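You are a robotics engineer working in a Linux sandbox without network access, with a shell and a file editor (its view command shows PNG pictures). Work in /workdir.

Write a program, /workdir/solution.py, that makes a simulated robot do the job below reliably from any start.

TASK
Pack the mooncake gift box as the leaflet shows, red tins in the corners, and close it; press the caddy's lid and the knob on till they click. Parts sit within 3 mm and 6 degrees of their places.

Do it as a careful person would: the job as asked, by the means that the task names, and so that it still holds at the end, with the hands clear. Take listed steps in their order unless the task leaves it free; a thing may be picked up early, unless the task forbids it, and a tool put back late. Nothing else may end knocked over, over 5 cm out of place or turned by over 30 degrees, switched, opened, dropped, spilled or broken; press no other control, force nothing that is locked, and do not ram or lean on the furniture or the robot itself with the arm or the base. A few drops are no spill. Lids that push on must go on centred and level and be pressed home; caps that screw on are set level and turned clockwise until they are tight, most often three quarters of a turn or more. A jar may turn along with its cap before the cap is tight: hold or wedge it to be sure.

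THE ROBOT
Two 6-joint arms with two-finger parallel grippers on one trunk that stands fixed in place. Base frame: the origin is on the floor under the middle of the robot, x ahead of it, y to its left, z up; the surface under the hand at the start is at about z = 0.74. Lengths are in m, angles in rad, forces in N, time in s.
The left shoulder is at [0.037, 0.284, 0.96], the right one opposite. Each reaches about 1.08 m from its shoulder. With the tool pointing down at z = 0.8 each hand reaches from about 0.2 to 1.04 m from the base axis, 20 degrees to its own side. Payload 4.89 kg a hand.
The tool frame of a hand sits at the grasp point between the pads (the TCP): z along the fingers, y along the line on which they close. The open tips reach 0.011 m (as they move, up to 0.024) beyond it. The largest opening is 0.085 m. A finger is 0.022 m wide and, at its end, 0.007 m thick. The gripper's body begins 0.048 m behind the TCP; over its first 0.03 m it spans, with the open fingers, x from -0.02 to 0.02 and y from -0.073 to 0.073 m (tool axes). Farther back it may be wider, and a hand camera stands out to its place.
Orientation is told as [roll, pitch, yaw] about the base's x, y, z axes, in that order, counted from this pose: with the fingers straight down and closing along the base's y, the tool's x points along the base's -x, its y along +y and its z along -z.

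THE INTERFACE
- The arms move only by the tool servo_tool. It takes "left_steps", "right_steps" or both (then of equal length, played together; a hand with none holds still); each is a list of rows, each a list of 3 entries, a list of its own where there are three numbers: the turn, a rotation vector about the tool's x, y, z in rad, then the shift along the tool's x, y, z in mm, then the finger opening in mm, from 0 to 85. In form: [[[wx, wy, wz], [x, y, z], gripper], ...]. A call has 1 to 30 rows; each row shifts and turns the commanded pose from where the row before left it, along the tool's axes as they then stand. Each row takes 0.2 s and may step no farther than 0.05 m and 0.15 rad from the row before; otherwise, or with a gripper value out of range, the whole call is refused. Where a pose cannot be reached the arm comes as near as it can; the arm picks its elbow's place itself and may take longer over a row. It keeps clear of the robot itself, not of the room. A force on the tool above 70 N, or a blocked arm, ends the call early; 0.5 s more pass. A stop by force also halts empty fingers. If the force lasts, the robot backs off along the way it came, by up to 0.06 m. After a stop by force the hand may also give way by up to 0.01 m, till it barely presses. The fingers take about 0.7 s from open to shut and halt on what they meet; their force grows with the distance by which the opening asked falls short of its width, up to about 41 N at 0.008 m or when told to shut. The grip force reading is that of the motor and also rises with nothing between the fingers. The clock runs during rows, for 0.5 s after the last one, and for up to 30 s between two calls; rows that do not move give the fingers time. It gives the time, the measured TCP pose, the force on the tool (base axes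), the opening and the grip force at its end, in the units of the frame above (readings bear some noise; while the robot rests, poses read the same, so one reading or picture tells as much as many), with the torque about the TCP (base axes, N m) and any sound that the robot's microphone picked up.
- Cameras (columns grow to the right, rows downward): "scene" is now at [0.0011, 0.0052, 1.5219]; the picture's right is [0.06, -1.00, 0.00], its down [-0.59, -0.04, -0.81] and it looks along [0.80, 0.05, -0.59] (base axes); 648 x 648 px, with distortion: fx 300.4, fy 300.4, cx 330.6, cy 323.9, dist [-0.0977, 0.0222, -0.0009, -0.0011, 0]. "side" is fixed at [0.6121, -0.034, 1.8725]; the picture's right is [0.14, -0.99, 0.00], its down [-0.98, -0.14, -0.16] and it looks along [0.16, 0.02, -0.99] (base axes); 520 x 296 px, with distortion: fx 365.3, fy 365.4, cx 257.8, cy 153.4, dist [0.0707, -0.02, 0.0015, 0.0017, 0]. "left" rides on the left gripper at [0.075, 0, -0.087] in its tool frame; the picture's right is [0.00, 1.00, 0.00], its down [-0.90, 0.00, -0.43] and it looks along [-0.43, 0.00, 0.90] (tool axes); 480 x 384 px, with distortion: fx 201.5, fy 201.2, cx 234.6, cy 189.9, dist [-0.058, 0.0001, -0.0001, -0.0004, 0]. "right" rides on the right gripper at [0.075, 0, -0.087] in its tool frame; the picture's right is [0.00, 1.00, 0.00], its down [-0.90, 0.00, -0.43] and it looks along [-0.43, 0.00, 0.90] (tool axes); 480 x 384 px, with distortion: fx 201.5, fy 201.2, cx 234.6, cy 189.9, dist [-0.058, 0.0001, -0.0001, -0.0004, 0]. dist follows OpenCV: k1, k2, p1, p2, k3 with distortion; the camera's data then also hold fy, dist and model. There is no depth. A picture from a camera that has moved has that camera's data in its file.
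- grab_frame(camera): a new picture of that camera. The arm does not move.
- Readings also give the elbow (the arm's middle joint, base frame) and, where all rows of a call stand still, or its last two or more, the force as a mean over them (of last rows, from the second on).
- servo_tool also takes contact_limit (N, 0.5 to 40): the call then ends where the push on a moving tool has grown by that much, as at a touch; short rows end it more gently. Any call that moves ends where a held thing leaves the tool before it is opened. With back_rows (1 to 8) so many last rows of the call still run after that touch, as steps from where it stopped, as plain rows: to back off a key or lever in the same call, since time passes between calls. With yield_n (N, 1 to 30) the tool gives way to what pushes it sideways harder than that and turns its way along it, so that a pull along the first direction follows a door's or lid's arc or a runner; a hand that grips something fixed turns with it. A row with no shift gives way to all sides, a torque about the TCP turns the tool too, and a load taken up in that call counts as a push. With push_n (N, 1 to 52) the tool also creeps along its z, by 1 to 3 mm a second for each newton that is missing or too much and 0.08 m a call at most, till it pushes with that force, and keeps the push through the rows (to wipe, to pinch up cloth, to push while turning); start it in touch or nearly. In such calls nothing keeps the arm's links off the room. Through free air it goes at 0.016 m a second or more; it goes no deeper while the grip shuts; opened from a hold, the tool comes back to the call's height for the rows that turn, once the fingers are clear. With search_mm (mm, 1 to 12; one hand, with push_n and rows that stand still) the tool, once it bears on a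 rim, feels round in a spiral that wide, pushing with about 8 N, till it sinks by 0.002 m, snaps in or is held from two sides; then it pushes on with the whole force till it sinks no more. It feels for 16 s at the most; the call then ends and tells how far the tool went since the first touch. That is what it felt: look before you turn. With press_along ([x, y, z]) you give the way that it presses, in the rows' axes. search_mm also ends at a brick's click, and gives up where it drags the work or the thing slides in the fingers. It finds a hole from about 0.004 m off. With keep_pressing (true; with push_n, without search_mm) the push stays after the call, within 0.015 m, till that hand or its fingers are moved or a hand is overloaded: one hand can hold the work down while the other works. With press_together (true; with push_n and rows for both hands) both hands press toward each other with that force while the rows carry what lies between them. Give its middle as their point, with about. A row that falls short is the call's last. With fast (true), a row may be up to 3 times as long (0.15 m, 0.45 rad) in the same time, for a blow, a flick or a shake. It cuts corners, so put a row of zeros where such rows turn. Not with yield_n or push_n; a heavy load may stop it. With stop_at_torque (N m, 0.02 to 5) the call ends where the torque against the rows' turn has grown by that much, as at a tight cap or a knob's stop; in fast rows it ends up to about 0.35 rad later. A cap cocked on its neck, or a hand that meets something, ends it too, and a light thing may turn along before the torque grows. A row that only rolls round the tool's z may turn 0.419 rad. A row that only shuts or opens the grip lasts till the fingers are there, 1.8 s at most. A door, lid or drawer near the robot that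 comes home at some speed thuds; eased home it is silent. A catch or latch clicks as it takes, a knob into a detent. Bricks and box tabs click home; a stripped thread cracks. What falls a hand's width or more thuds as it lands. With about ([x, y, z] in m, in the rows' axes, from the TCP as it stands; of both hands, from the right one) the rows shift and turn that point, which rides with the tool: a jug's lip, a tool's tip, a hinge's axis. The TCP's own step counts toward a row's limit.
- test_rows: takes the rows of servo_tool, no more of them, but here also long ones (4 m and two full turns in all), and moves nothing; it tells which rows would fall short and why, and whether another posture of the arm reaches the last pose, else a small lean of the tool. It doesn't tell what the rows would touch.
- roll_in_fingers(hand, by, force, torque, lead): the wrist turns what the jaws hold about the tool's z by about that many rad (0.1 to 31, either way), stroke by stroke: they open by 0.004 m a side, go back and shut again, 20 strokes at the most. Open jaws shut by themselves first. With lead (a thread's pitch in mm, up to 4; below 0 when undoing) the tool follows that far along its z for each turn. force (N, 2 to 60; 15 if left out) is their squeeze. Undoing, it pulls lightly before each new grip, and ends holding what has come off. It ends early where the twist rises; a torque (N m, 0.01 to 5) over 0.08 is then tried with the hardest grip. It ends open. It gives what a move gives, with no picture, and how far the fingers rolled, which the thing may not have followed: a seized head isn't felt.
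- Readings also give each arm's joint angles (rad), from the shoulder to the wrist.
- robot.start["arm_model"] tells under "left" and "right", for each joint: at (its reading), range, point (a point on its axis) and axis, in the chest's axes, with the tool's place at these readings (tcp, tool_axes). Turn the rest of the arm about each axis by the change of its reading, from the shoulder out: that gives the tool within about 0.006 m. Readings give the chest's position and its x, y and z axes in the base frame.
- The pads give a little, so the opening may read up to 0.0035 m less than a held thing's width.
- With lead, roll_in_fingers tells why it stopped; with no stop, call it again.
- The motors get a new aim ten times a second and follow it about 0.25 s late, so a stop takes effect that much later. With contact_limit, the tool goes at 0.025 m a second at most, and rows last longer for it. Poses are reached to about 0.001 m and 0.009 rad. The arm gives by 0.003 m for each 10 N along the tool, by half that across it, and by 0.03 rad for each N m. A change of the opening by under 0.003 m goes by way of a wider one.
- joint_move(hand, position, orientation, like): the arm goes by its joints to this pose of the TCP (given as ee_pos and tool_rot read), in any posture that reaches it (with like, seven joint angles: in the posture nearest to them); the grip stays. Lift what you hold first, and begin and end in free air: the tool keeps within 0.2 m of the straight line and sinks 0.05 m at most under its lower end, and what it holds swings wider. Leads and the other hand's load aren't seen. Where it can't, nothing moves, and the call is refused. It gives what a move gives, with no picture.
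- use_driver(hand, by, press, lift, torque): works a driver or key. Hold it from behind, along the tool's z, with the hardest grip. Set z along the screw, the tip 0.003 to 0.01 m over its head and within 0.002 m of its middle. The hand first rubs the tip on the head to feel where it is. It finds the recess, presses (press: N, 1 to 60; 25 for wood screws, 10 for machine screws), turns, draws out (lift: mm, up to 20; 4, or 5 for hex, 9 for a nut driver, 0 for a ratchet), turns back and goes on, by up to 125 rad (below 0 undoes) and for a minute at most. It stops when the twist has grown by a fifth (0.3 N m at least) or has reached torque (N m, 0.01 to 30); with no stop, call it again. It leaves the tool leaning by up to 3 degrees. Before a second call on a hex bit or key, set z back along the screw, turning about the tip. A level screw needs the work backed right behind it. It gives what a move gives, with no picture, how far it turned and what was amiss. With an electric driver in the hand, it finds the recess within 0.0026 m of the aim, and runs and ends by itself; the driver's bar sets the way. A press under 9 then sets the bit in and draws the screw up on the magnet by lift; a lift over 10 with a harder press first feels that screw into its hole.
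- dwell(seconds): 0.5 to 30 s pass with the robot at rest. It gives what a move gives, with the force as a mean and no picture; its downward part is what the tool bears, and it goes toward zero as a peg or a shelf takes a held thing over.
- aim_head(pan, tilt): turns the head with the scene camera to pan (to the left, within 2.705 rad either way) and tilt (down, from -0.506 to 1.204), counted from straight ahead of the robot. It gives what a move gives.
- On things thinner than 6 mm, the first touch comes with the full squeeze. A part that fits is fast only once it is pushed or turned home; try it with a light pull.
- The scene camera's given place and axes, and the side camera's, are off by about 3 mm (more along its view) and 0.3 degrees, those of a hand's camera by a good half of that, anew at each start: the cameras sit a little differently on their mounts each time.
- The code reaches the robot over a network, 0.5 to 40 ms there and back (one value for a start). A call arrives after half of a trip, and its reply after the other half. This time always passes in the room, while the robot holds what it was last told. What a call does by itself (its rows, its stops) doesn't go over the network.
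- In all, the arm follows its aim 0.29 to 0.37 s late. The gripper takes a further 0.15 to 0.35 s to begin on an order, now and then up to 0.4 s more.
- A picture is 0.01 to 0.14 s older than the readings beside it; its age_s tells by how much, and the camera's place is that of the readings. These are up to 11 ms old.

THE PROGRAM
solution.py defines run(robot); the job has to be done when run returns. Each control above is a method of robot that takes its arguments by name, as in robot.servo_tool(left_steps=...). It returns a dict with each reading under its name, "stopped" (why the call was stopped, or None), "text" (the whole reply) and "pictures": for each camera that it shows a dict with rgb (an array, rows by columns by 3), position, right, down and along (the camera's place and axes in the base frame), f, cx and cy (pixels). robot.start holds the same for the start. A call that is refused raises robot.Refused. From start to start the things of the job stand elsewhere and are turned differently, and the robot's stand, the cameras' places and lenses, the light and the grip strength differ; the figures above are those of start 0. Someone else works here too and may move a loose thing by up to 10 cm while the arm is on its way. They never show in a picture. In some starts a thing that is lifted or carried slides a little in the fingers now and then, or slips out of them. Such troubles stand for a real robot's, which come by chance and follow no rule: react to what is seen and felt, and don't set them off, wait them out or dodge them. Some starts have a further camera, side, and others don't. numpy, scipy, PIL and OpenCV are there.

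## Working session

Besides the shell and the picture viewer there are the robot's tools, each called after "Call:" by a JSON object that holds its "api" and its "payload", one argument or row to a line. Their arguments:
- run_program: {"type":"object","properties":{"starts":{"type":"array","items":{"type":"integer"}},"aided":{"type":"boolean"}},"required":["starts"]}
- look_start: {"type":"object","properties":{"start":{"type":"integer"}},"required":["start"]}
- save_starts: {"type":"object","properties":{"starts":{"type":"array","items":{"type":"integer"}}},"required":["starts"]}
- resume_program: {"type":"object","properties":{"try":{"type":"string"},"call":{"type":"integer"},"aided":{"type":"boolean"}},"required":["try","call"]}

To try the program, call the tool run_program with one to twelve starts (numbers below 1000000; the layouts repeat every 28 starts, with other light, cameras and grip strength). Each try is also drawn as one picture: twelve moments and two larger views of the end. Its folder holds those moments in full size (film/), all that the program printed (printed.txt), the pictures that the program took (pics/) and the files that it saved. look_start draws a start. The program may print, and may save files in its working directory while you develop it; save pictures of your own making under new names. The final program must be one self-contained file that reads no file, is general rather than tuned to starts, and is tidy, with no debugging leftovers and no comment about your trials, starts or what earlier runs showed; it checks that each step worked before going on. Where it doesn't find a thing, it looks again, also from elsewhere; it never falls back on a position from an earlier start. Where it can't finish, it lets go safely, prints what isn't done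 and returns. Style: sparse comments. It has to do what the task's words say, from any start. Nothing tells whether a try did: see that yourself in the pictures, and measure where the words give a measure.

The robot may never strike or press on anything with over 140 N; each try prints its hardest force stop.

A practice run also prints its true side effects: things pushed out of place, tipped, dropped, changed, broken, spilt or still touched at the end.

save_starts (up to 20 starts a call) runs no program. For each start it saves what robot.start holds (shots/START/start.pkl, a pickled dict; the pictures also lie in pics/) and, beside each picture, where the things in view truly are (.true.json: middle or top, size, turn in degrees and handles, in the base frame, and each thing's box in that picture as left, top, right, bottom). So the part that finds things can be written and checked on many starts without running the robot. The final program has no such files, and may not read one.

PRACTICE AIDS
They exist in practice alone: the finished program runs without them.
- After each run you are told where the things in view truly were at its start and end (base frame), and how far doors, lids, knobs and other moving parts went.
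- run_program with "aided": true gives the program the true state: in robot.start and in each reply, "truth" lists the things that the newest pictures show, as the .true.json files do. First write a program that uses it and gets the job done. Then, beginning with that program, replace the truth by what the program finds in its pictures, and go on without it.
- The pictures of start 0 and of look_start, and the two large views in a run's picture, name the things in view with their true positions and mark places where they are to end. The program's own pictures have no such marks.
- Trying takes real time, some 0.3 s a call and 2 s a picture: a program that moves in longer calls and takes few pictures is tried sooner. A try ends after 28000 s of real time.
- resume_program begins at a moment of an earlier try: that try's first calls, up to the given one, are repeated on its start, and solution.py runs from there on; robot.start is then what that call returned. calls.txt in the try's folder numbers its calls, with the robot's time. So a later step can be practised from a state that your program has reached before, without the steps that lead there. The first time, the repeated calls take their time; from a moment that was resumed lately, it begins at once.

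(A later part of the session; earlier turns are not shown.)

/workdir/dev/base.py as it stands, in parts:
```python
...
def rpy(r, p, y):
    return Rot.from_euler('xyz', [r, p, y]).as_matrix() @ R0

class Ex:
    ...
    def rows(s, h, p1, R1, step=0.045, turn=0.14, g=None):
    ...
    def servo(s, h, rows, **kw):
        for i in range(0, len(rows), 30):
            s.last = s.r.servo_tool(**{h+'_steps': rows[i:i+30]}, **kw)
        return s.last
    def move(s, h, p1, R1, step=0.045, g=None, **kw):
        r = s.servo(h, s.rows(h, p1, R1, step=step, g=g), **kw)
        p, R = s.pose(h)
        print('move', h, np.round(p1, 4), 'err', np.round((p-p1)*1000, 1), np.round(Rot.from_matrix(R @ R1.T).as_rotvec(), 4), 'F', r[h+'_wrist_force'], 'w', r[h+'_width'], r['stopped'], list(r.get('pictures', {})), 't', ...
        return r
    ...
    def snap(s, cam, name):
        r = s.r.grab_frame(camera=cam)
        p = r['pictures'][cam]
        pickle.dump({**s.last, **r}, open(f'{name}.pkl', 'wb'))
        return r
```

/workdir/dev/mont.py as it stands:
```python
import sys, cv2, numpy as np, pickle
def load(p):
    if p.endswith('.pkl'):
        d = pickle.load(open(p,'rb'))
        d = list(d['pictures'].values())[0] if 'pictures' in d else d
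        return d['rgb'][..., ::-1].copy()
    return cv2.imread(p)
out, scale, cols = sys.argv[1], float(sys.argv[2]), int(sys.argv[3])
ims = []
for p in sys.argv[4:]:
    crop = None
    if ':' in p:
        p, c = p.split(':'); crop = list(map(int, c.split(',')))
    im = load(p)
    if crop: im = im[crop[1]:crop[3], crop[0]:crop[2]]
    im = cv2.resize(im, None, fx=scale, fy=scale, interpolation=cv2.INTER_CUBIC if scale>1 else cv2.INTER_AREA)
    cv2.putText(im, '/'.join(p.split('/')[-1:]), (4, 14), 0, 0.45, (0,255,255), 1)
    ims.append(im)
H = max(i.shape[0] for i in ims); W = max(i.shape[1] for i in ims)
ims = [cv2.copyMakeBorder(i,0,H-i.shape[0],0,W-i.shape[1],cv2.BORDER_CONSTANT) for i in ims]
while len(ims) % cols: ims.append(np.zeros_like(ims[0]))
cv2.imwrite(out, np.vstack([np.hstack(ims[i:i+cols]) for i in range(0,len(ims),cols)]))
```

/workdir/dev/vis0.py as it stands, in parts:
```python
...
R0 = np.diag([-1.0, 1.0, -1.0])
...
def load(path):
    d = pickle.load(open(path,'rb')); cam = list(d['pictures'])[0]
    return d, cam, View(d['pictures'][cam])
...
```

View /workdir/pics/m.png

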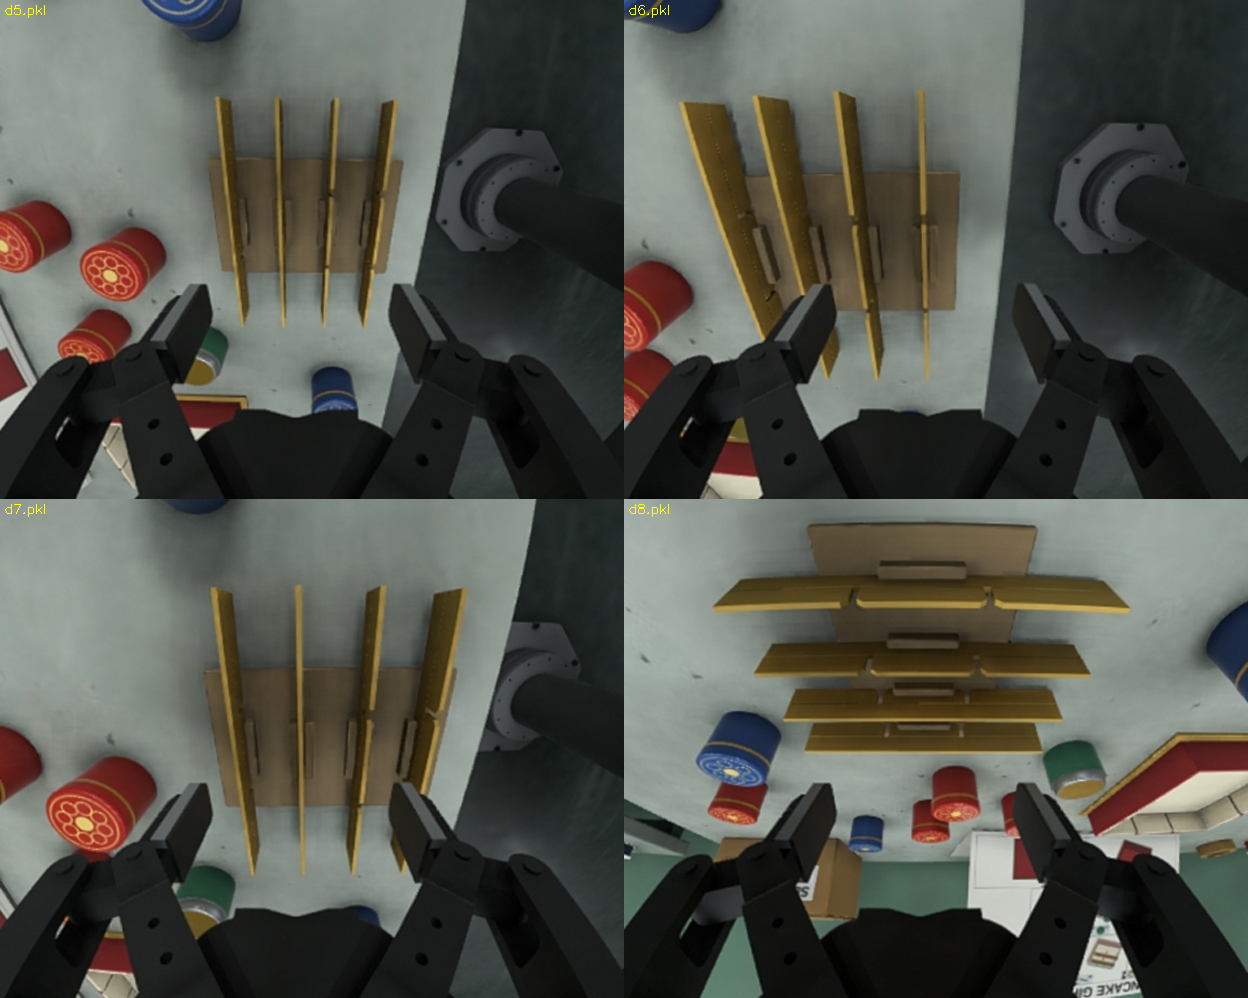

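```bash
cd /workdir; cat > dev/ex4.py <<'EOF'
def run(robot):
    e = Ex(robot)
    def look(h, p, r, name):
        e.servo(h, e.rows(h, p, rpy(*r)) + [[[0,0,0],[0,0,0],85.]]*3)
        e.snap(h, name)
    e.move('right', [0.5, -0.5, 1.0], rpy(0, 0, 0))
    for i, (p, r) in enumerate([([0.76,0.12,1.0],(0,0,0)), ([0.76,0.42,1.0],(0,0,0)), ([0.92,0.42,0.98],(0,-0.15,0)), ([0.88,0.12,0.98],(0,-0.15,0))]):
        look('left', p, r, 's%d' % i)
    e.move('left', [0.5, 0.5, 1.0], rpy(0, 0, 0))
    for i, (p, r) in enumerate([([0.78,-0.42,1.0],(0,0,0)), ([0.78,-0.15,1.0],(0,0,0)), ([0.92,-0.15,0.98],(0,-0.25,0)), ([0.95,-0.42,0.98],(0,-0.25,0))]):
        look('right', p, r, 's%d' % (i+4))
EOF
cat dev/base.py dev/ex4.py > solution.py
```

```text
(no output)
```

Call:
{"api": "run_program", "payload": {
  "starts": [0,1,2,4,5,6,7,9,36,39,40,41]
}}

```text
start 0: the program ran to its end; ended at 25 s after 18 calls; force stops 0; side effects: none; picture: runs/007_start0/film.png
truly, at the start (base frame, m): 
truly, at the end (base frame, m): 
move right [ 0.5 -0.5  1. ] err [-0.9 -0.3  0.1] [ 0.003 -0.002  0.   ] F [1.5, -0.3, 0.0] w 0.0851 None [] t 1.9
move left [0.5 0.5 1. ] err [ 1.4  0.5 -1.1] [ 0.    -0.005  0.002] F [-0.3, 0.5, -0.4] w 0.0854 None [] t 15.4

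start 1: the program ran to its end; ended at 25 s after 18 calls; force stops 0; side effects: none; picture: runs/007_start1/film.png
truly, at the start (base frame, m): 
truly, at the end (base frame, m): 
move right [ 0.5 -0.5  1. ] err [ 0.7  2.6 -0.8] [ 0.003 -0.002  0.   ] F [-0.3, 0.3, -0.1] w 0.0853 None [] t 1.9
move left [0.5 0.5 1. ] err [ 1.2 -1.4 -2.2] [-0.003 -0.002 -0.005] F [0.3, -0.5, -0.5] w 0.0852 None [] t 15.5

start 2: the program ran to its end; ended at 25 s after 18 calls; force stops 0; side effects: none; picture: runs/007_start2/film.png
truly, at the start (base frame, m): 
truly, at the end (base frame, m): 
move right [ 0.5 -0.5  1. ] err [-1.5 -0.3 -0.2] [ 0.004 -0.002  0.   ] F [0.0, -0.5, 0.7] w 0.0852 None [] t 1.9
move left [0.5 0.5 1. ] err [-2.7 -0.5 -2. ] [-0.002 -0.002  0.004] F [0.7, 0.5, 0.4] w 0.0853 None [] t 15.1

start 4: the program ran to its end; ended at 25 s after 18 calls; force stops 0; side effects: none; picture: runs/007_start4/film.png
truly, at the start (base frame, m): 
truly, at the end (base frame, m): 
move right [ 0.5 -0.5  1. ] err [0.1 0.  0.2] [0.003 0.    0.   ] F [0.0, 1.4, -1.0] w 0.0853 None [] t 1.6
move left [0.5 0.5 1. ] err [-0.7 -0.6  1.1] [-0.005 -0.007 -0.004] F [0.2, 0.5, 0.6] w 0.0852 None [] t 14.8

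start 5: the program ran to its end; ended at 26 s after 18 calls; force stops 0; side effects: none; picture: runs/007_start5/film.png
truly, at the start (base frame, m): 
truly, at the end (base frame, m): 
move right [ 0.5 -0.5  1. ] err [0.2 1.4 0.6] [ 0.002 -0.002  0.   ] F [-0.9, -0.4, -0.6] w 0.0853 None [] t 2.0
move left [0.5 0.5 1. ] err [-2.3 -1.1  1.1] [0.003 0.    0.   ] F [-0.4, 0.9, -0.4] w 0.0851 None [] t 15.5

start 6: the program ran to its end; ended at 25 s after 18 calls; force stops 0; side effects: none; picture: runs/007_start6/film.png
truly, at the start (base frame, m): 
truly, at the end (base frame, m): 
move right [ 0.5 -0.5  1. ] err [ 0.7  0.6 -0.5] [ 0.002 -0.004  0.   ] F [0.1, 0.2, -0.1] w 0.0853 None [] t 1.6
move left [0.5 0.5 1. ] err [ 2.9  0.5 -3.3] [ 0.002 -0.    -0.005] F [0.4, -0.2, -0.4] w 0.0852 None [] t 14.7

start 7: the program ran to its end; ended at 24 s after 18 calls; force stops 0; side effects: none; picture: runs/007_start7/film.png
truly, at the start (base frame, m): 
truly, at the end (base frame, m): 
move right [ 0.5 -0.5  1. ] err [-0.1 -0.1 -0.6] [ 0.004 -0.001  0.   ] F [0.8, 0.0, -0.5] w 0.085 None [] t 1.3
move left [0.5 0.5 1. ] err [ 0.6  2.9 -0.9] [-0.002 -0.002  0.002] F [-0.2, -0.7, -0.5] w 0.085 None [] t 14.4

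start 9: the program ran to its end; ended at 26 s after 18 calls; force stops 0; side effects: none; picture: runs/007_start9/film.png
truly, at the start (base frame, m): 
truly, at the end (base frame, m): 
move right [ 0.5 -0.5  1. ] err [ 0.4  1.5 -0.5] [0.003 0.    0.   ] F [-0.9, 0.3, -0.6] w 0.0851 None [] t 1.7
move left [0.5 0.5 1. ] err [ 3.1 -0.4 -1.9] [ 0.002 -0.006 -0.004] F [0.0, -0.2, -0.6] w 0.0853 None [] t 15.4

start 36: the program ran to its end; ended at 25 s after 18 calls; force stops 0; side effects: none; picture: runs/007_start36/film.png
truly, at the start (base frame, m): mooncake box base middle [0.897, 0.03, 0.758], turned 81.0 degrees; slotted card divider middle [0.663, -0.259, 0.759], turned -92.0 degrees; slotted card divider middle [0.699, -0.26, 0.759], turned -92.0 degrees; slotted card divider middle [0.735, -0.261, 0.759], turned -92.0 degrees; slotted card divider middle [0.771, -0.263, 0.759], turned -92.0 degrees; lotus mooncake tin middle [0.851, -0.237, 0.762], turned 56.0 degrees; lotus mooncake tin middle [0.916, -0.358, 0.762], turned -43.0 degrees; lotus mooncake tin middle [0.939, -0.242, 0.762], turned -3.0 degrees; lotus mooncake tin middle [0.831, -0.379, 0.762], turned -46.0 degrees; bean mooncake tin middle [1.024, -0.419, 0.762], turned 149.0 degrees; bean mooncake tin middle [0.756, -0.481, 0.762], turned 154.0 degrees; bean mooncake tin middle [0.863, -0.144, 0.762], turned -96.0 degrees; bean mooncake tin middle [0.938, -0.512, 0.762], turned -54.0 degrees; tea caddy middle [0.751, 0.385, 0.76], turned -13.0 degrees; mooncake box lid middle [0.916, 0.363, 0.771], turned 83.0 degrees; tea caddy lid middle [0.726, -0.04, 0.746], turned 24.0 degrees
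truly, at the end (base frame, m): mooncake box base middle [0.897, 0.03, 0.758], turned 81.0 degrees; slotted card divider middle [0.663, -0.259, 0.759], turned -92.0 degrees; slotted card divider middle [0.699, -0.26, 0.759], turned -92.0 degrees; slotted card divider middle [0.735, -0.261, 0.759], turned -92.0 degrees; slotted card divider middle [0.771, -0.263, 0.759], turned -92.0 degrees; lotus mooncake tin middle [0.851, -0.237, 0.762], turned 56.0 degrees; lotus mooncake tin middle [0.916, -0.358, 0.762], turned -43.0 degrees; lotus mooncake tin middle [0.939, -0.242, 0.762], turned -3.0 degrees; lotus mooncake tin middle [0.831, -0.379, 0.762], turned -46.0 degrees; bean mooncake tin middle [1.024, -0.419, 0.762], turned 149.0 degrees; bean mooncake tin middle [0.756, -0.481, 0.762], turned 154.0 degrees; bean mooncake tin middle [0.863, -0.144, 0.762], turned -96.0 degrees; bean mooncake tin middle [0.938, -0.512, 0.762], turned -54.0 degrees; tea caddy middle [0.751, 0.385, 0.76], turned -13.0 degrees; mooncake box lid middle [0.916, 0.363, 0.771], turned 83.0 degrees; tea caddy lid middle [0.726, -0.04, 0.746], turned 24.0 degrees
move right [ 0.5 -0.5  1. ] err [-1.  -1.9  0.1] [ 0.002 -0.002  0.   ] F [-0.1, 0.3, 0.2] w 0.085 None [] t 1.4
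move left [0.5 0.5 1. ] err [ 1.5 -0.1 -2.2] [-0.005 -0.009 -0.005] F [0.1, 0.2, 0.8] w 0.0853 None [] t 14.6

start 39: the program ran to its end; ended at 26 s after 18 calls; force stops 0; side effects: none; picture: runs/007_start39/film.png
truly, at the start (base frame, m): mooncake box base middle [0.888, 0.123, 0.758], turned 12.0 degrees; slotted card divider middle [0.649, -0.137, 0.759], turned -88.0 degrees; slotted card divider middle [0.685, -0.136, 0.759], turned -88.0 degrees; slotted card divider middle [0.721, -0.135, 0.759], turned -88.0 degrees; slotted card divider middle [0.757, -0.134, 0.759], turned -88.0 degrees; lotus mooncake tin middle [0.856, -0.109, 0.762], turned 75.0 degrees; lotus mooncake tin middle [0.829, -0.254, 0.762], turned -122.0 degrees; lotus mooncake tin middle [0.722, -0.314, 0.762], turned 113.0 degrees; lotus mooncake tin middle [1.026, -0.206, 0.762], turned -82.0 degrees; bean mooncake tin middle [0.942, -0.05, 0.762], turned -44.0 degrees; bean mooncake tin middle [0.979, -0.301, 0.762], turned 69.0 degrees; bean mooncake tin middle [0.714, 0.056, 0.762], turned -127.0 degrees; bean mooncake tin middle [0.941, -0.168, 0.762], turned 162.0 degrees; tea caddy middle [0.702, 0.154, 0.76], turned -72.0 degrees; mooncake box lid middle [0.882, 0.434, 0.771], turned 24.0 degrees; tea caddy lid middle [0.675, 0.556, 0.746], turned -103.0 degrees
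truly, at the end (base frame, m): mooncake box base middle [0.888, 0.123, 0.758], turned 12.0 degrees; slotted card divider middle [0.649, -0.137, 0.759], turned -88.0 degrees; slotted card divider middle [0.685, -0.136, 0.759], turned -88.0 degrees; slotted card divider middle [0.721, -0.135, 0.759], turned -88.0 degrees; slotted card divider middle [0.757, -0.134, 0.759], turned -88.0 degrees; lotus mooncake tin middle [0.856, -0.109, 0.762], turned 75.0 degrees; lotus mooncake tin middle [0.829, -0.254, 0.762], turned -122.0 degrees; lotus mooncake tin middle [0.722, -0.314, 0.762], turned 113.0 degrees; lotus mooncake tin middle [1.026, -0.206, 0.762], turned -82.0 degrees; bean mooncake tin middle [0.942, -0.05, 0.762], turned -44.0 degrees; bean mooncake tin middle [0.979, -0.301, 0.762], turned 69.0 degrees; bean mooncake tin middle [0.714, 0.056, 0.762], turned -127.0 degrees; bean mooncake tin middle [0.941, -0.168, 0.762], turned 162.0 degrees; tea caddy middle [0.702, 0.154, 0.76], turned -72.0 degrees; mooncake box lid middle [0.882, 0.434, 0.771], turned 24.0 degrees; tea caddy lid middle [0.675, 0.556, 0.746], turned -103.0 degrees
move right [ 0.5 -0.5  1. ] err [-1.8  1.  -0.7] [ 0.005 -0.002  0.   ] F [-0.8, 0.6, -0.4] w 0.0852 None [] t 2.3
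move left [0.5 0.5 1. ] err [1.  0.9 1.9] [0. 0. 0.] F [-0.3, -0.6, 0.3] w 0.0855 None [] t 15.7

start 40: the program ran to its end; ended at 26 s after 18 calls; force stops 0; side effects: none; picture: runs/007_start40/film.png
truly, at the start (base frame, m): mooncake box base middle [0.865, 0.094, 0.758], turned -87.0 degrees; slotted card divider middle [0.693, -0.103, 0.759], turned -107.0 degrees; slotted card divider middle [0.728, -0.113, 0.759], turned -107.0 degrees; slotted card divider middle [0.762, -0.124, 0.759], turned -107.0 degrees; slotted card divider middle [0.797, -0.134, 0.759], turned -107.0 degrees; lotus mooncake tin middle [0.883, -0.308, 0.762], turned -30.0 degrees; lotus mooncake tin middle [0.72, -0.262, 0.762], turned 156.0 degrees; lotus mooncake tin middle [0.937, -0.117, 0.762], turned -170.0 degrees; lotus mooncake tin middle [0.907, -0.209, 0.762], turned 111.0 degrees; bean mooncake tin middle [0.707, 0.156, 0.762], turned -71.0 degrees; bean mooncake tin middle [0.788, -0.369, 0.762], turned -172.0 degrees; bean mooncake tin middle [0.92, -0.39, 0.762], turned -98.0 degrees; bean mooncake tin middle [1.048, -0.219, 0.762], turned 56.0 degrees; tea caddy middle [0.701, 0.262, 0.76], turned -76.0 degrees; mooncake box lid middle [0.866, 0.346, 0.771], turned 9.0 degrees; tea caddy lid middle [0.673, 0.39, 0.746], turned -35.0 degrees
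truly, at the end (base frame, m): mooncake box base middle [0.865, 0.094, 0.758], turned -87.0 degrees; slotted card divider middle [0.693, -0.103, 0.759], turned -107.0 degrees; slotted card divider middle [0.728, -0.113, 0.759], turned -107.0 degrees; slotted card divider middle [0.762, -0.124, 0.759], turned -107.0 degrees; slotted card divider middle [0.797, -0.134, 0.759], turned -107.0 degrees; lotus mooncake tin middle [0.883, -0.308, 0.762], turned -30.0 degrees; lotus mooncake tin middle [0.72, -0.262, 0.762], turned 156.0 degrees; lotus mooncake tin middle [0.937, -0.117, 0.762], turned -170.0 degrees; lotus mooncake tin middle [0.907, -0.209, 0.762], turned 111.0 degrees; bean mooncake tin middle [0.707, 0.156, 0.762], turned -71.0 degrees; bean mooncake tin middle [0.788, -0.369, 0.762], turned -172.0 degrees; bean mooncake tin middle [0.92, -0.39, 0.762], turned -98.0 degrees; bean mooncake tin middle [1.048, -0.219, 0.762], turned 56.0 degrees; tea caddy middle [0.701, 0.262, 0.76], turned -76.0 degrees; mooncake box lid middle [0.866, 0.346, 0.771], turned 9.0 degrees; tea caddy lid middle [0.673, 0.39, 0.746], turned -35.0 degrees
move right [ 0.5 -0.5  1. ] err [-0.4  1.2 -1.9] [0.003 0.    0.   ] F [1.0, -0.2, 0.9] w 0.0855 None [] t 2.2
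move left [0.5 0.5 1. ] err [ 1.4  0.2 -2.1] [-0.002 -0.007 -0.004] F [-0.1, -0.7, -0.6] w 0.0852 None [] t 15.8

start 41: the program ran to its end; ended at 26 s after 18 calls; force stops 0; side effects: none; picture: runs/007_start41/film.png
truly, at the start (base frame, m): mooncake box base middle [0.827, 0.138, 0.758], turned -90.0 degrees; slotted card divider middle [0.679, -0.101, 0.759], turned -101.0 degrees; slotted card divider middle [0.715, -0.107, 0.759], turned -101.0 degrees; slotted card divider middle [0.75, -0.114, 0.759], turned -101.0 degrees; slotted card divider middle [0.785, -0.121, 0.759], turned -101.0 degrees; lotus mooncake tin middle [0.672, 0.067, 0.762], turned -124.0 degrees; lotus mooncake tin middle [0.864, -0.126, 0.762], turned -71.0 degrees; lotus mooncake tin middle [0.906, -0.265, 0.762], turned -143.0 degrees; lotus mooncake tin middle [1.07, -0.19, 0.762], turned -13.0 degrees; bean mooncake tin middle [0.94, -0.386, 0.762], turned -152.0 degrees; bean mooncake tin middle [0.697, -0.294, 0.762], turned -46.0 degrees; bean mooncake tin middle [0.992, -0.001, 0.762], turned 171.0 degrees; bean mooncake tin middle [0.951, -0.163, 0.762], turned -36.0 degrees; tea caddy middle [0.677, 0.219, 0.76], turned -128.0 degrees; mooncake box lid middle [0.846, 0.433, 0.771], turned -116.0 degrees; tea caddy lid middle [0.66, 0.346, 0.746], turned -116.0 degrees
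truly, at the end (base frame, m): mooncake box base middle [0.827, 0.138, 0.758], turned -90.0 degrees; slotted card divider middle [0.679, -0.101, 0.759], turned -101.0 degrees; slotted card divider middle [0.715, -0.107, 0.759], turned -101.0 degrees; slotted card divider middle [0.75, -0.114, 0.759], turned -101.0 degrees; slotted card divider middle [0.785, -0.121, 0.759], turned -101.0 degrees; lotus mooncake tin middle [0.672, 0.067, 0.762], turned -124.0 degrees; lotus mooncake tin middle [0.864, -0.126, 0.762], turned -71.0 degrees; lotus mooncake tin middle [0.906, -0.265, 0.762], turned -143.0 degrees; lotus mooncake tin middle [1.07, -0.19, 0.762], turned -13.0 degrees; bean mooncake tin middle [0.94, -0.386, 0.762], turned -152.0 degrees; bean mooncake tin middle [0.697, -0.294, 0.762], turned -46.0 degrees; bean mooncake tin middle [0.992, -0.001, 0.762], turned 171.0 degrees; bean mooncake tin middle [0.951, -0.163, 0.762], turned -36.0 degrees; tea caddy middle [0.677, 0.219, 0.76], turned -128.0 degrees; mooncake box lid middle [0.846, 0.433, 0.771], turned -116.0 degrees; tea caddy lid middle [0.66, 0.346, 0.746], turned -116.0 degrees
move right [ 0.5 -0.5  1. ] err [ 1.1 -0.1 -1.1] [ 0.002 -0.    -0.002] F [0.3, 1.3, 0.0] w 0.0852 None [] t 2.3
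move left [0.5 0.5 1. ] err [ 1.5  2.6 -0.7] [ 0.003 -0.003 -0.003] F [-0.2, 1.2, 0.2] w 0.0849 None [] t 16.2
```

```bash
cd /workdir; ls runs
```

```text
001_start0
003_start3
004_start3
005_start3
006_start3
007_start0
007_start1
007_start2
007_start36
007_start39
007_start4
007_start40
007_start41
007_start5
007_start6
007_start7
007_start9
```

```bash
cd /workdir/dev; python3 - <<'EOF'
from vis0 import *
np.set_printoptions(suppress=True, linewidth=200)
C=np.array([[0,1,0],[-0.9023,0,-0.4311],[-0.4311,0,0.9023]]); u,_,vt=np.linalg.svd(C); C=u@vt
for s in (0,1,2,36):
    for i in range(8):
        d,cam,v = load(f'../runs/007_start{s}/s{i}.pkl')
        R = rpy(*d[cam+'_tool_rot']); p=np.array(d[cam+'_ee_pos'])
        Rc=v.R.T@C
        e=Rot.from_matrix(R.T@Rc).as_rotvec()*1000
        print(s,cam, np.round(R.T@(v.c-p)*1000,1), np.round(Rc.T@(v.c-p)*1000,1), np.round(e,1), np.round(R@e,1))
EOF
cd ..; python3 dev/mont.py pics/m.png 0.85 4 runs/007_start0/s{0,2,5,6}.pkl runs/007_start7/s{0,3,5,7}.pkl runs/007_start36/s{1,3,4,6}.pkl runs/007_start9/s{0,1,5,7}.pkl
```

```text
0 left [ 74.6   0.1 -86.3] [ 74.6   0.1 -86.3] [ 0.1 -0.4 -0. ] [-0.1 -0.4  0. ]
0 left [ 74.8   0.2 -86.2] [ 74.7   0.2 -86.3] [-0.1 -0.7  0. ] [ 0.1 -0.7 -0. ]
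0 left [ 74.9  -0.  -86.6] [ 74.9   0.1 -86.6] [-1.5  0.1 -0.5] [1.4 0.1 0.7]
0 left [ 74.8   0.2 -86.7] [ 74.7   0.4 -86.7] [-1.6 -0.5 -0.3] [ 1.6 -0.5  0.6]
0 right [ 75.   -0.3 -86.4] [ 74.9  -0.2 -86.5] [-0.7 -0.7 -0.1] [ 0.7 -0.7  0.1]
0 right [ 75.2  -0.7 -86.6] [ 75.2  -0.5 -86.6] [-0.7 -0.1 -1.5] [ 0.7 -0.1  1.5]
0 right [ 75.5  -0.3 -86.1] [ 75.5  -0.1 -86.1] [ 0.1 -0.2 -1.6] [-0.4 -0.2  1.5]
0 right [ 75.5  -0.3 -86.7] [ 75.5  -0.2 -86.7] [-0.6 -0.1 -0.4] [ 0.5 -0.1  0.5]
1 left [ 75.2   0.1 -86.4] [ 75.2   0.1 -86.4] [ 1.  -0.2 -0.5] [-1.  -0.2  0.5]
1 left [ 74.8  -0.1 -86.4] [ 74.8  -0.2 -86.4] [ 1.2  0.1 -0.8] [-1.2  0.1  0.8]
1 left [ 74.7  -0.2 -86.5] [ 74.7  -0.2 -86.5] [0.  0.2 0.5] [ 0.1  0.2 -0.5]
1 left [ 75.   -0.2 -86.4] [ 74.9  -0.4 -86.5] [ 1.8 -0.7  0.6] [-1.7 -0.7 -0.8]
1 right [ 75.1  -0.4 -86.4] [ 75.1  -0.4 -86.4] [ 0.9 -0.  -0.8] [-0.9  0.   0.8]
1 right [ 75.3  -0.1 -86.4] [ 75.3  -0.1 -86.4] [ 1.  -0.  -0.8] [-1.   0.   0.8]
1 right [ 75.4  -0.1 -86.5] [ 75.4  -0.3 -86.5] [ 1.5 -0.1  1.1] [-1.2 -0.2 -1.5]
1 right [ 75.6  -0.4 -86.4] [ 75.6  -0.4 -86.4] [ 0.7  0.3 -0.8] [-0.9  0.3  0.6]
2 left [ 74.8   0.3 -86.7] [ 74.8   0.2 -86.7] [-0.3  0.1  1.8] [ 0.3  0.1 -1.8]
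2 left [ 74.7  -0.  -86.7] [ 74.7  -0.  -86.7] [-0.3  0.4  0.1] [ 0.3  0.4 -0.1]
2 left [ 75.1   0.1 -86.6] [ 75.1   0.2 -86.6] [-1.3  0.3  0.5] [ 1.4  0.2 -0.3]
2 left [ 74.8   0.5 -86.7] [ 74.8   0.5 -86.7] [-0.3  0.1  0.9] [ 0.5  0.1 -0.8]
2 right [ 75.   -0.4 -86.2] [ 75.   -0.4 -86.2] [-0.8  0.2 -0.1] [0.8 0.2 0.1]
2 right [ 74.9  -0.2 -86.5] [ 74.9  -0.2 -86.5] [-0.6 -0.   0.9] [ 0.6 -0.  -0.9]
2 right [ 75.2  -0.3 -86.6] [ 75.3  -0.2 -86.5] [-1.1  0.9  0.7] [ 1.3  0.9 -0.4]
2 right [ 75.3  -0.6 -86.6] [ 75.4  -0.5 -86.6] [-1.5  0.7  0.5] [ 1.5  0.7 -0.1]
36 left [ 75.1   0.  -86.4] [ 75.3   0.1 -86.2] [-0.1  2.3 -1.1] [0.1 2.3 1.1]
36 left [ 75.4  -0.2 -86.5] [ 75.6  -0.1 -86.3] [-0.1  2.4 -0.9] [0.1 2.4 0.9]
36 left [ 75.5  -0.3 -86.6] [ 75.7  -0.1 -86.5] [-0.5  1.8 -1.1] [0.3 1.8 1.2]
36 left [ 75.5   0.1 -86.5] [ 75.7   0.1 -86.3] [ 0.8  2.4 -0.3] [-0.8  2.4  0.1]
36 right [ 75.    0.4 -86.6] [ 75.2   0.5 -86.5] [-0.4  1.9 -0.9] [0.4 1.9 0.9]
36 right [ 75.    0.3 -86.6] [ 75.2   0.4 -86.4] [-0.4  2.1 -1.1] [0.4 2.1 1.1]
36 right [ 75.3   0.4 -86.4] [ 75.5   0.5 -86.2] [-0.1  2.4 -0.9] [-0.2  2.4  0.9]
36 right [ 75.4   0.4 -86.4] [ 75.6   0.5 -86.3] [-0.3  1.4 -1.2] [-0.   1.4  1.2]
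```

View /workdir/pics/m.png

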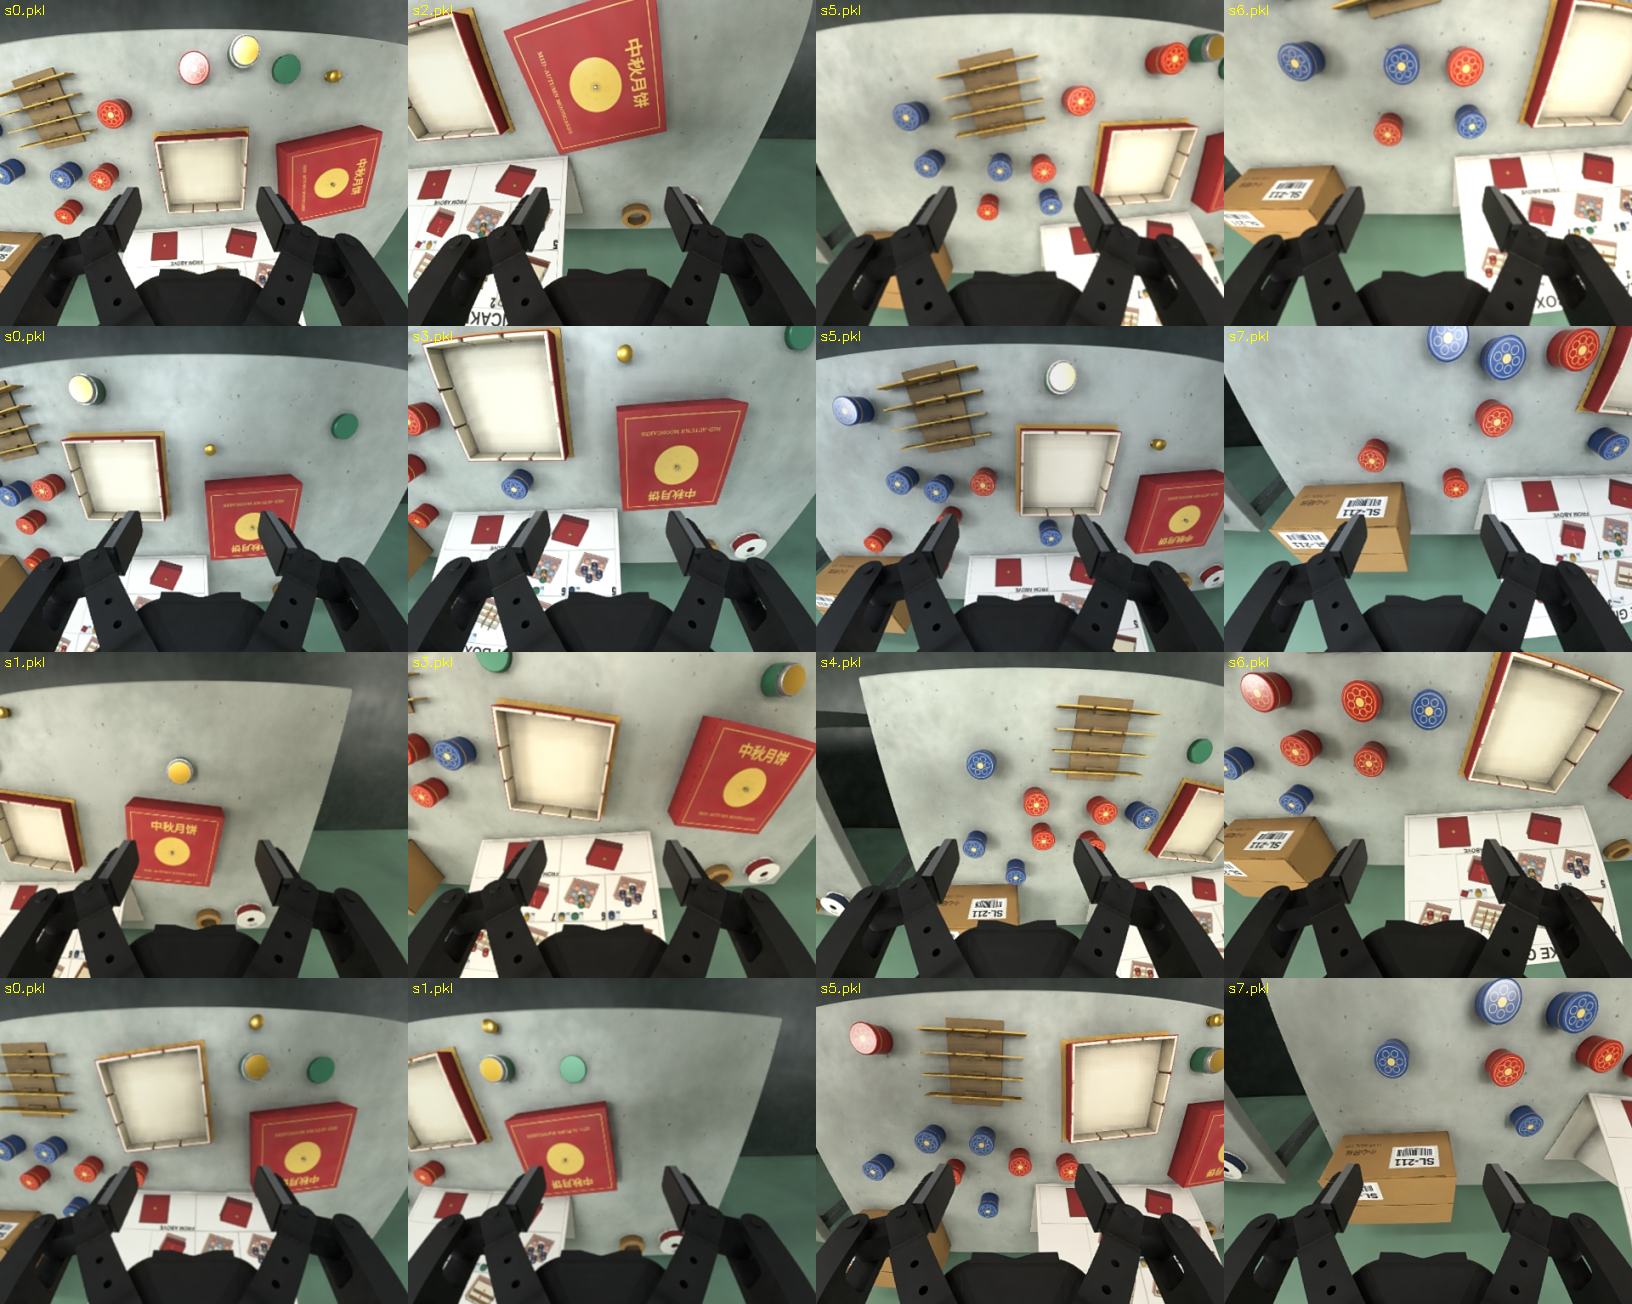

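```bash
cd /workdir/dev; python3 - <<'EOF'
from vis0 import *
np.set_printoptions(suppress=True, linewidth=200)
C=np.array([[0,1,0],[-0.9023,0,-0.4311],[-0.4311,0,0.9023]]); u,_,vt=np.linalg.svd(C); C=u@vt
for s in (0,2,36):
    for i in range(8):
        d,cam,v = load(f'../runs/007_start{s}/s{i}.pkl')
        R = rpy(*d[cam+'_tool_rot']); p=np.array(d[cam+'_ee_pos'])
        Rc=v.R.T@C
        dp=(v.c-Rc@np.array([0.075,0,-0.0865])-p)*1000
        A=np.array(d['chest axes']); cp=np.array(d['chest position'])
        fl=(cp+A.T@(p-[0,0,.96])-p)*1000
        print(s,cam, np.round(dp,2), np.round(fl,2), d[cam+'_tool_rot'], np.round(Rot.from_matrix(Rc@R0).as_euler('xyz'),4))
EOF
```

```text
0 left [ 0.44  0.1  -0.17] [0.  0.  0.1] [0.0, 0.0, 0.0] [-0.0001 -0.0004  0.    ]
0 left [ 0.26  0.21 -0.25] [0.  0.  0.1] [0.0, 0.0, 0.0] [ 0.0001 -0.0007 -0.    ]
0 left [0.08 0.15 0.07] [0.  0.  0.1] [0.001, -0.15, 0.0] [ 0.0024 -0.1499  0.0005]
0 left [0.25 0.35 0.24] [0.  0.  0.1] [0.001, -0.149, 0.0] [ 0.0026 -0.1495  0.0003]
0 right [ 0.06 -0.23 -0.05] [0.  0.  0.1] [0.0, 0.0, 0.0] [ 0.0007 -0.0007  0.0001]
0 right [-0.19 -0.48  0.11] [0.  0.  0.1] [0.0, 0.0, -0.002] [ 0.0007 -0.0001 -0.0005]
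0 right [-0.35 -0.15 -0.52] [0.  0.  0.1] [-0.002, -0.248, -0.002] [-0.0025 -0.2482 -0.0004]
0 right [-0.53 -0.19  0.04] [0.  0.  0.1] [0.002, -0.253, 0.007] [ 0.0025 -0.2531  0.0074]
2 left [0.19 0.19 0.19] [-0.2  0.   0.2] [0.0, 0.0, 0.0] [ 0.0003  0.0001 -0.0018]
2 left [ 0.26 -0.03  0.17] [-0.2  0.   0.2] [0.0, 0.0, -0.002] [ 0.0003  0.0004 -0.0021]
2 left [-0.13  0.2   0.06] [-0.2  0.   0.2] [-0.002, -0.15, 0.0] [-0.0006 -0.1498 -0.0005]
2 left [0.18 0.49 0.28] [-0.2  0.   0.2] [0.005, -0.15, 0.001] [ 0.0055 -0.1499  0.0001]
2 right [-0.02 -0.37 -0.31] [-0.2  0.   0.2] [0.0, 0.0, -0.002] [ 0.0008  0.0002 -0.0019]
2 right [ 0.1 -0.2  0. ] [-0.2  0.   0.2] [0.001, 0.0, 0.007] [ 0.0016 -0.      0.0061]
2 right [-0.32 -0.23 -0.03] [-0.2  0.   0.2] [-0.002, -0.248, 0.0] [-0.0007 -0.2471 -0.0007]
2 right [-0.4  -0.48 -0.  ] [-0.2  0.   0.2] [-0.002, -0.248, 0.0] [-0.0004 -0.2473 -0.0005]
36 left [-0.3   0.09 -0.27] [0. 0. 0.] [0.0, 0.0, 0.0] [0.0001 0.0023 0.0011]
36 left [-0.61 -0.13 -0.18] [0. 0. 0.] [0.0, 0.0, 0.0] [0.0001 0.0024 0.0009]
36 left [-0.67 -0.13 -0.14] [0. 0. 0.] [0.004, -0.147, 0.0] [ 0.0043 -0.1452  0.0011]
36 left [-0.64  0.06 -0.3 ] [0. 0. 0.] [-0.003, -0.148, 0.002] [-0.0038 -0.1456  0.0022]
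36 right [-0.16  0.5  -0.04] [0. 0. 0.] [0.0, 0.0, 0.0] [0.0004 0.0019 0.0009]
36 right [-0.18  0.42 -0.06] [0. 0. 0.] [0.0, 0.0, 0.0] [0.0004 0.0021 0.0011]
36 right [-0.43  0.5  -0.39] [0. 0. 0.] [-0.002, -0.251, 0.0] [-0.0022 -0.2486  0.0009]
36 right [-0.49  0.49 -0.38] [0. 0. 0.] [0.002, -0.249, 0.0] [ 0.002  -0.2476  0.0012]
```

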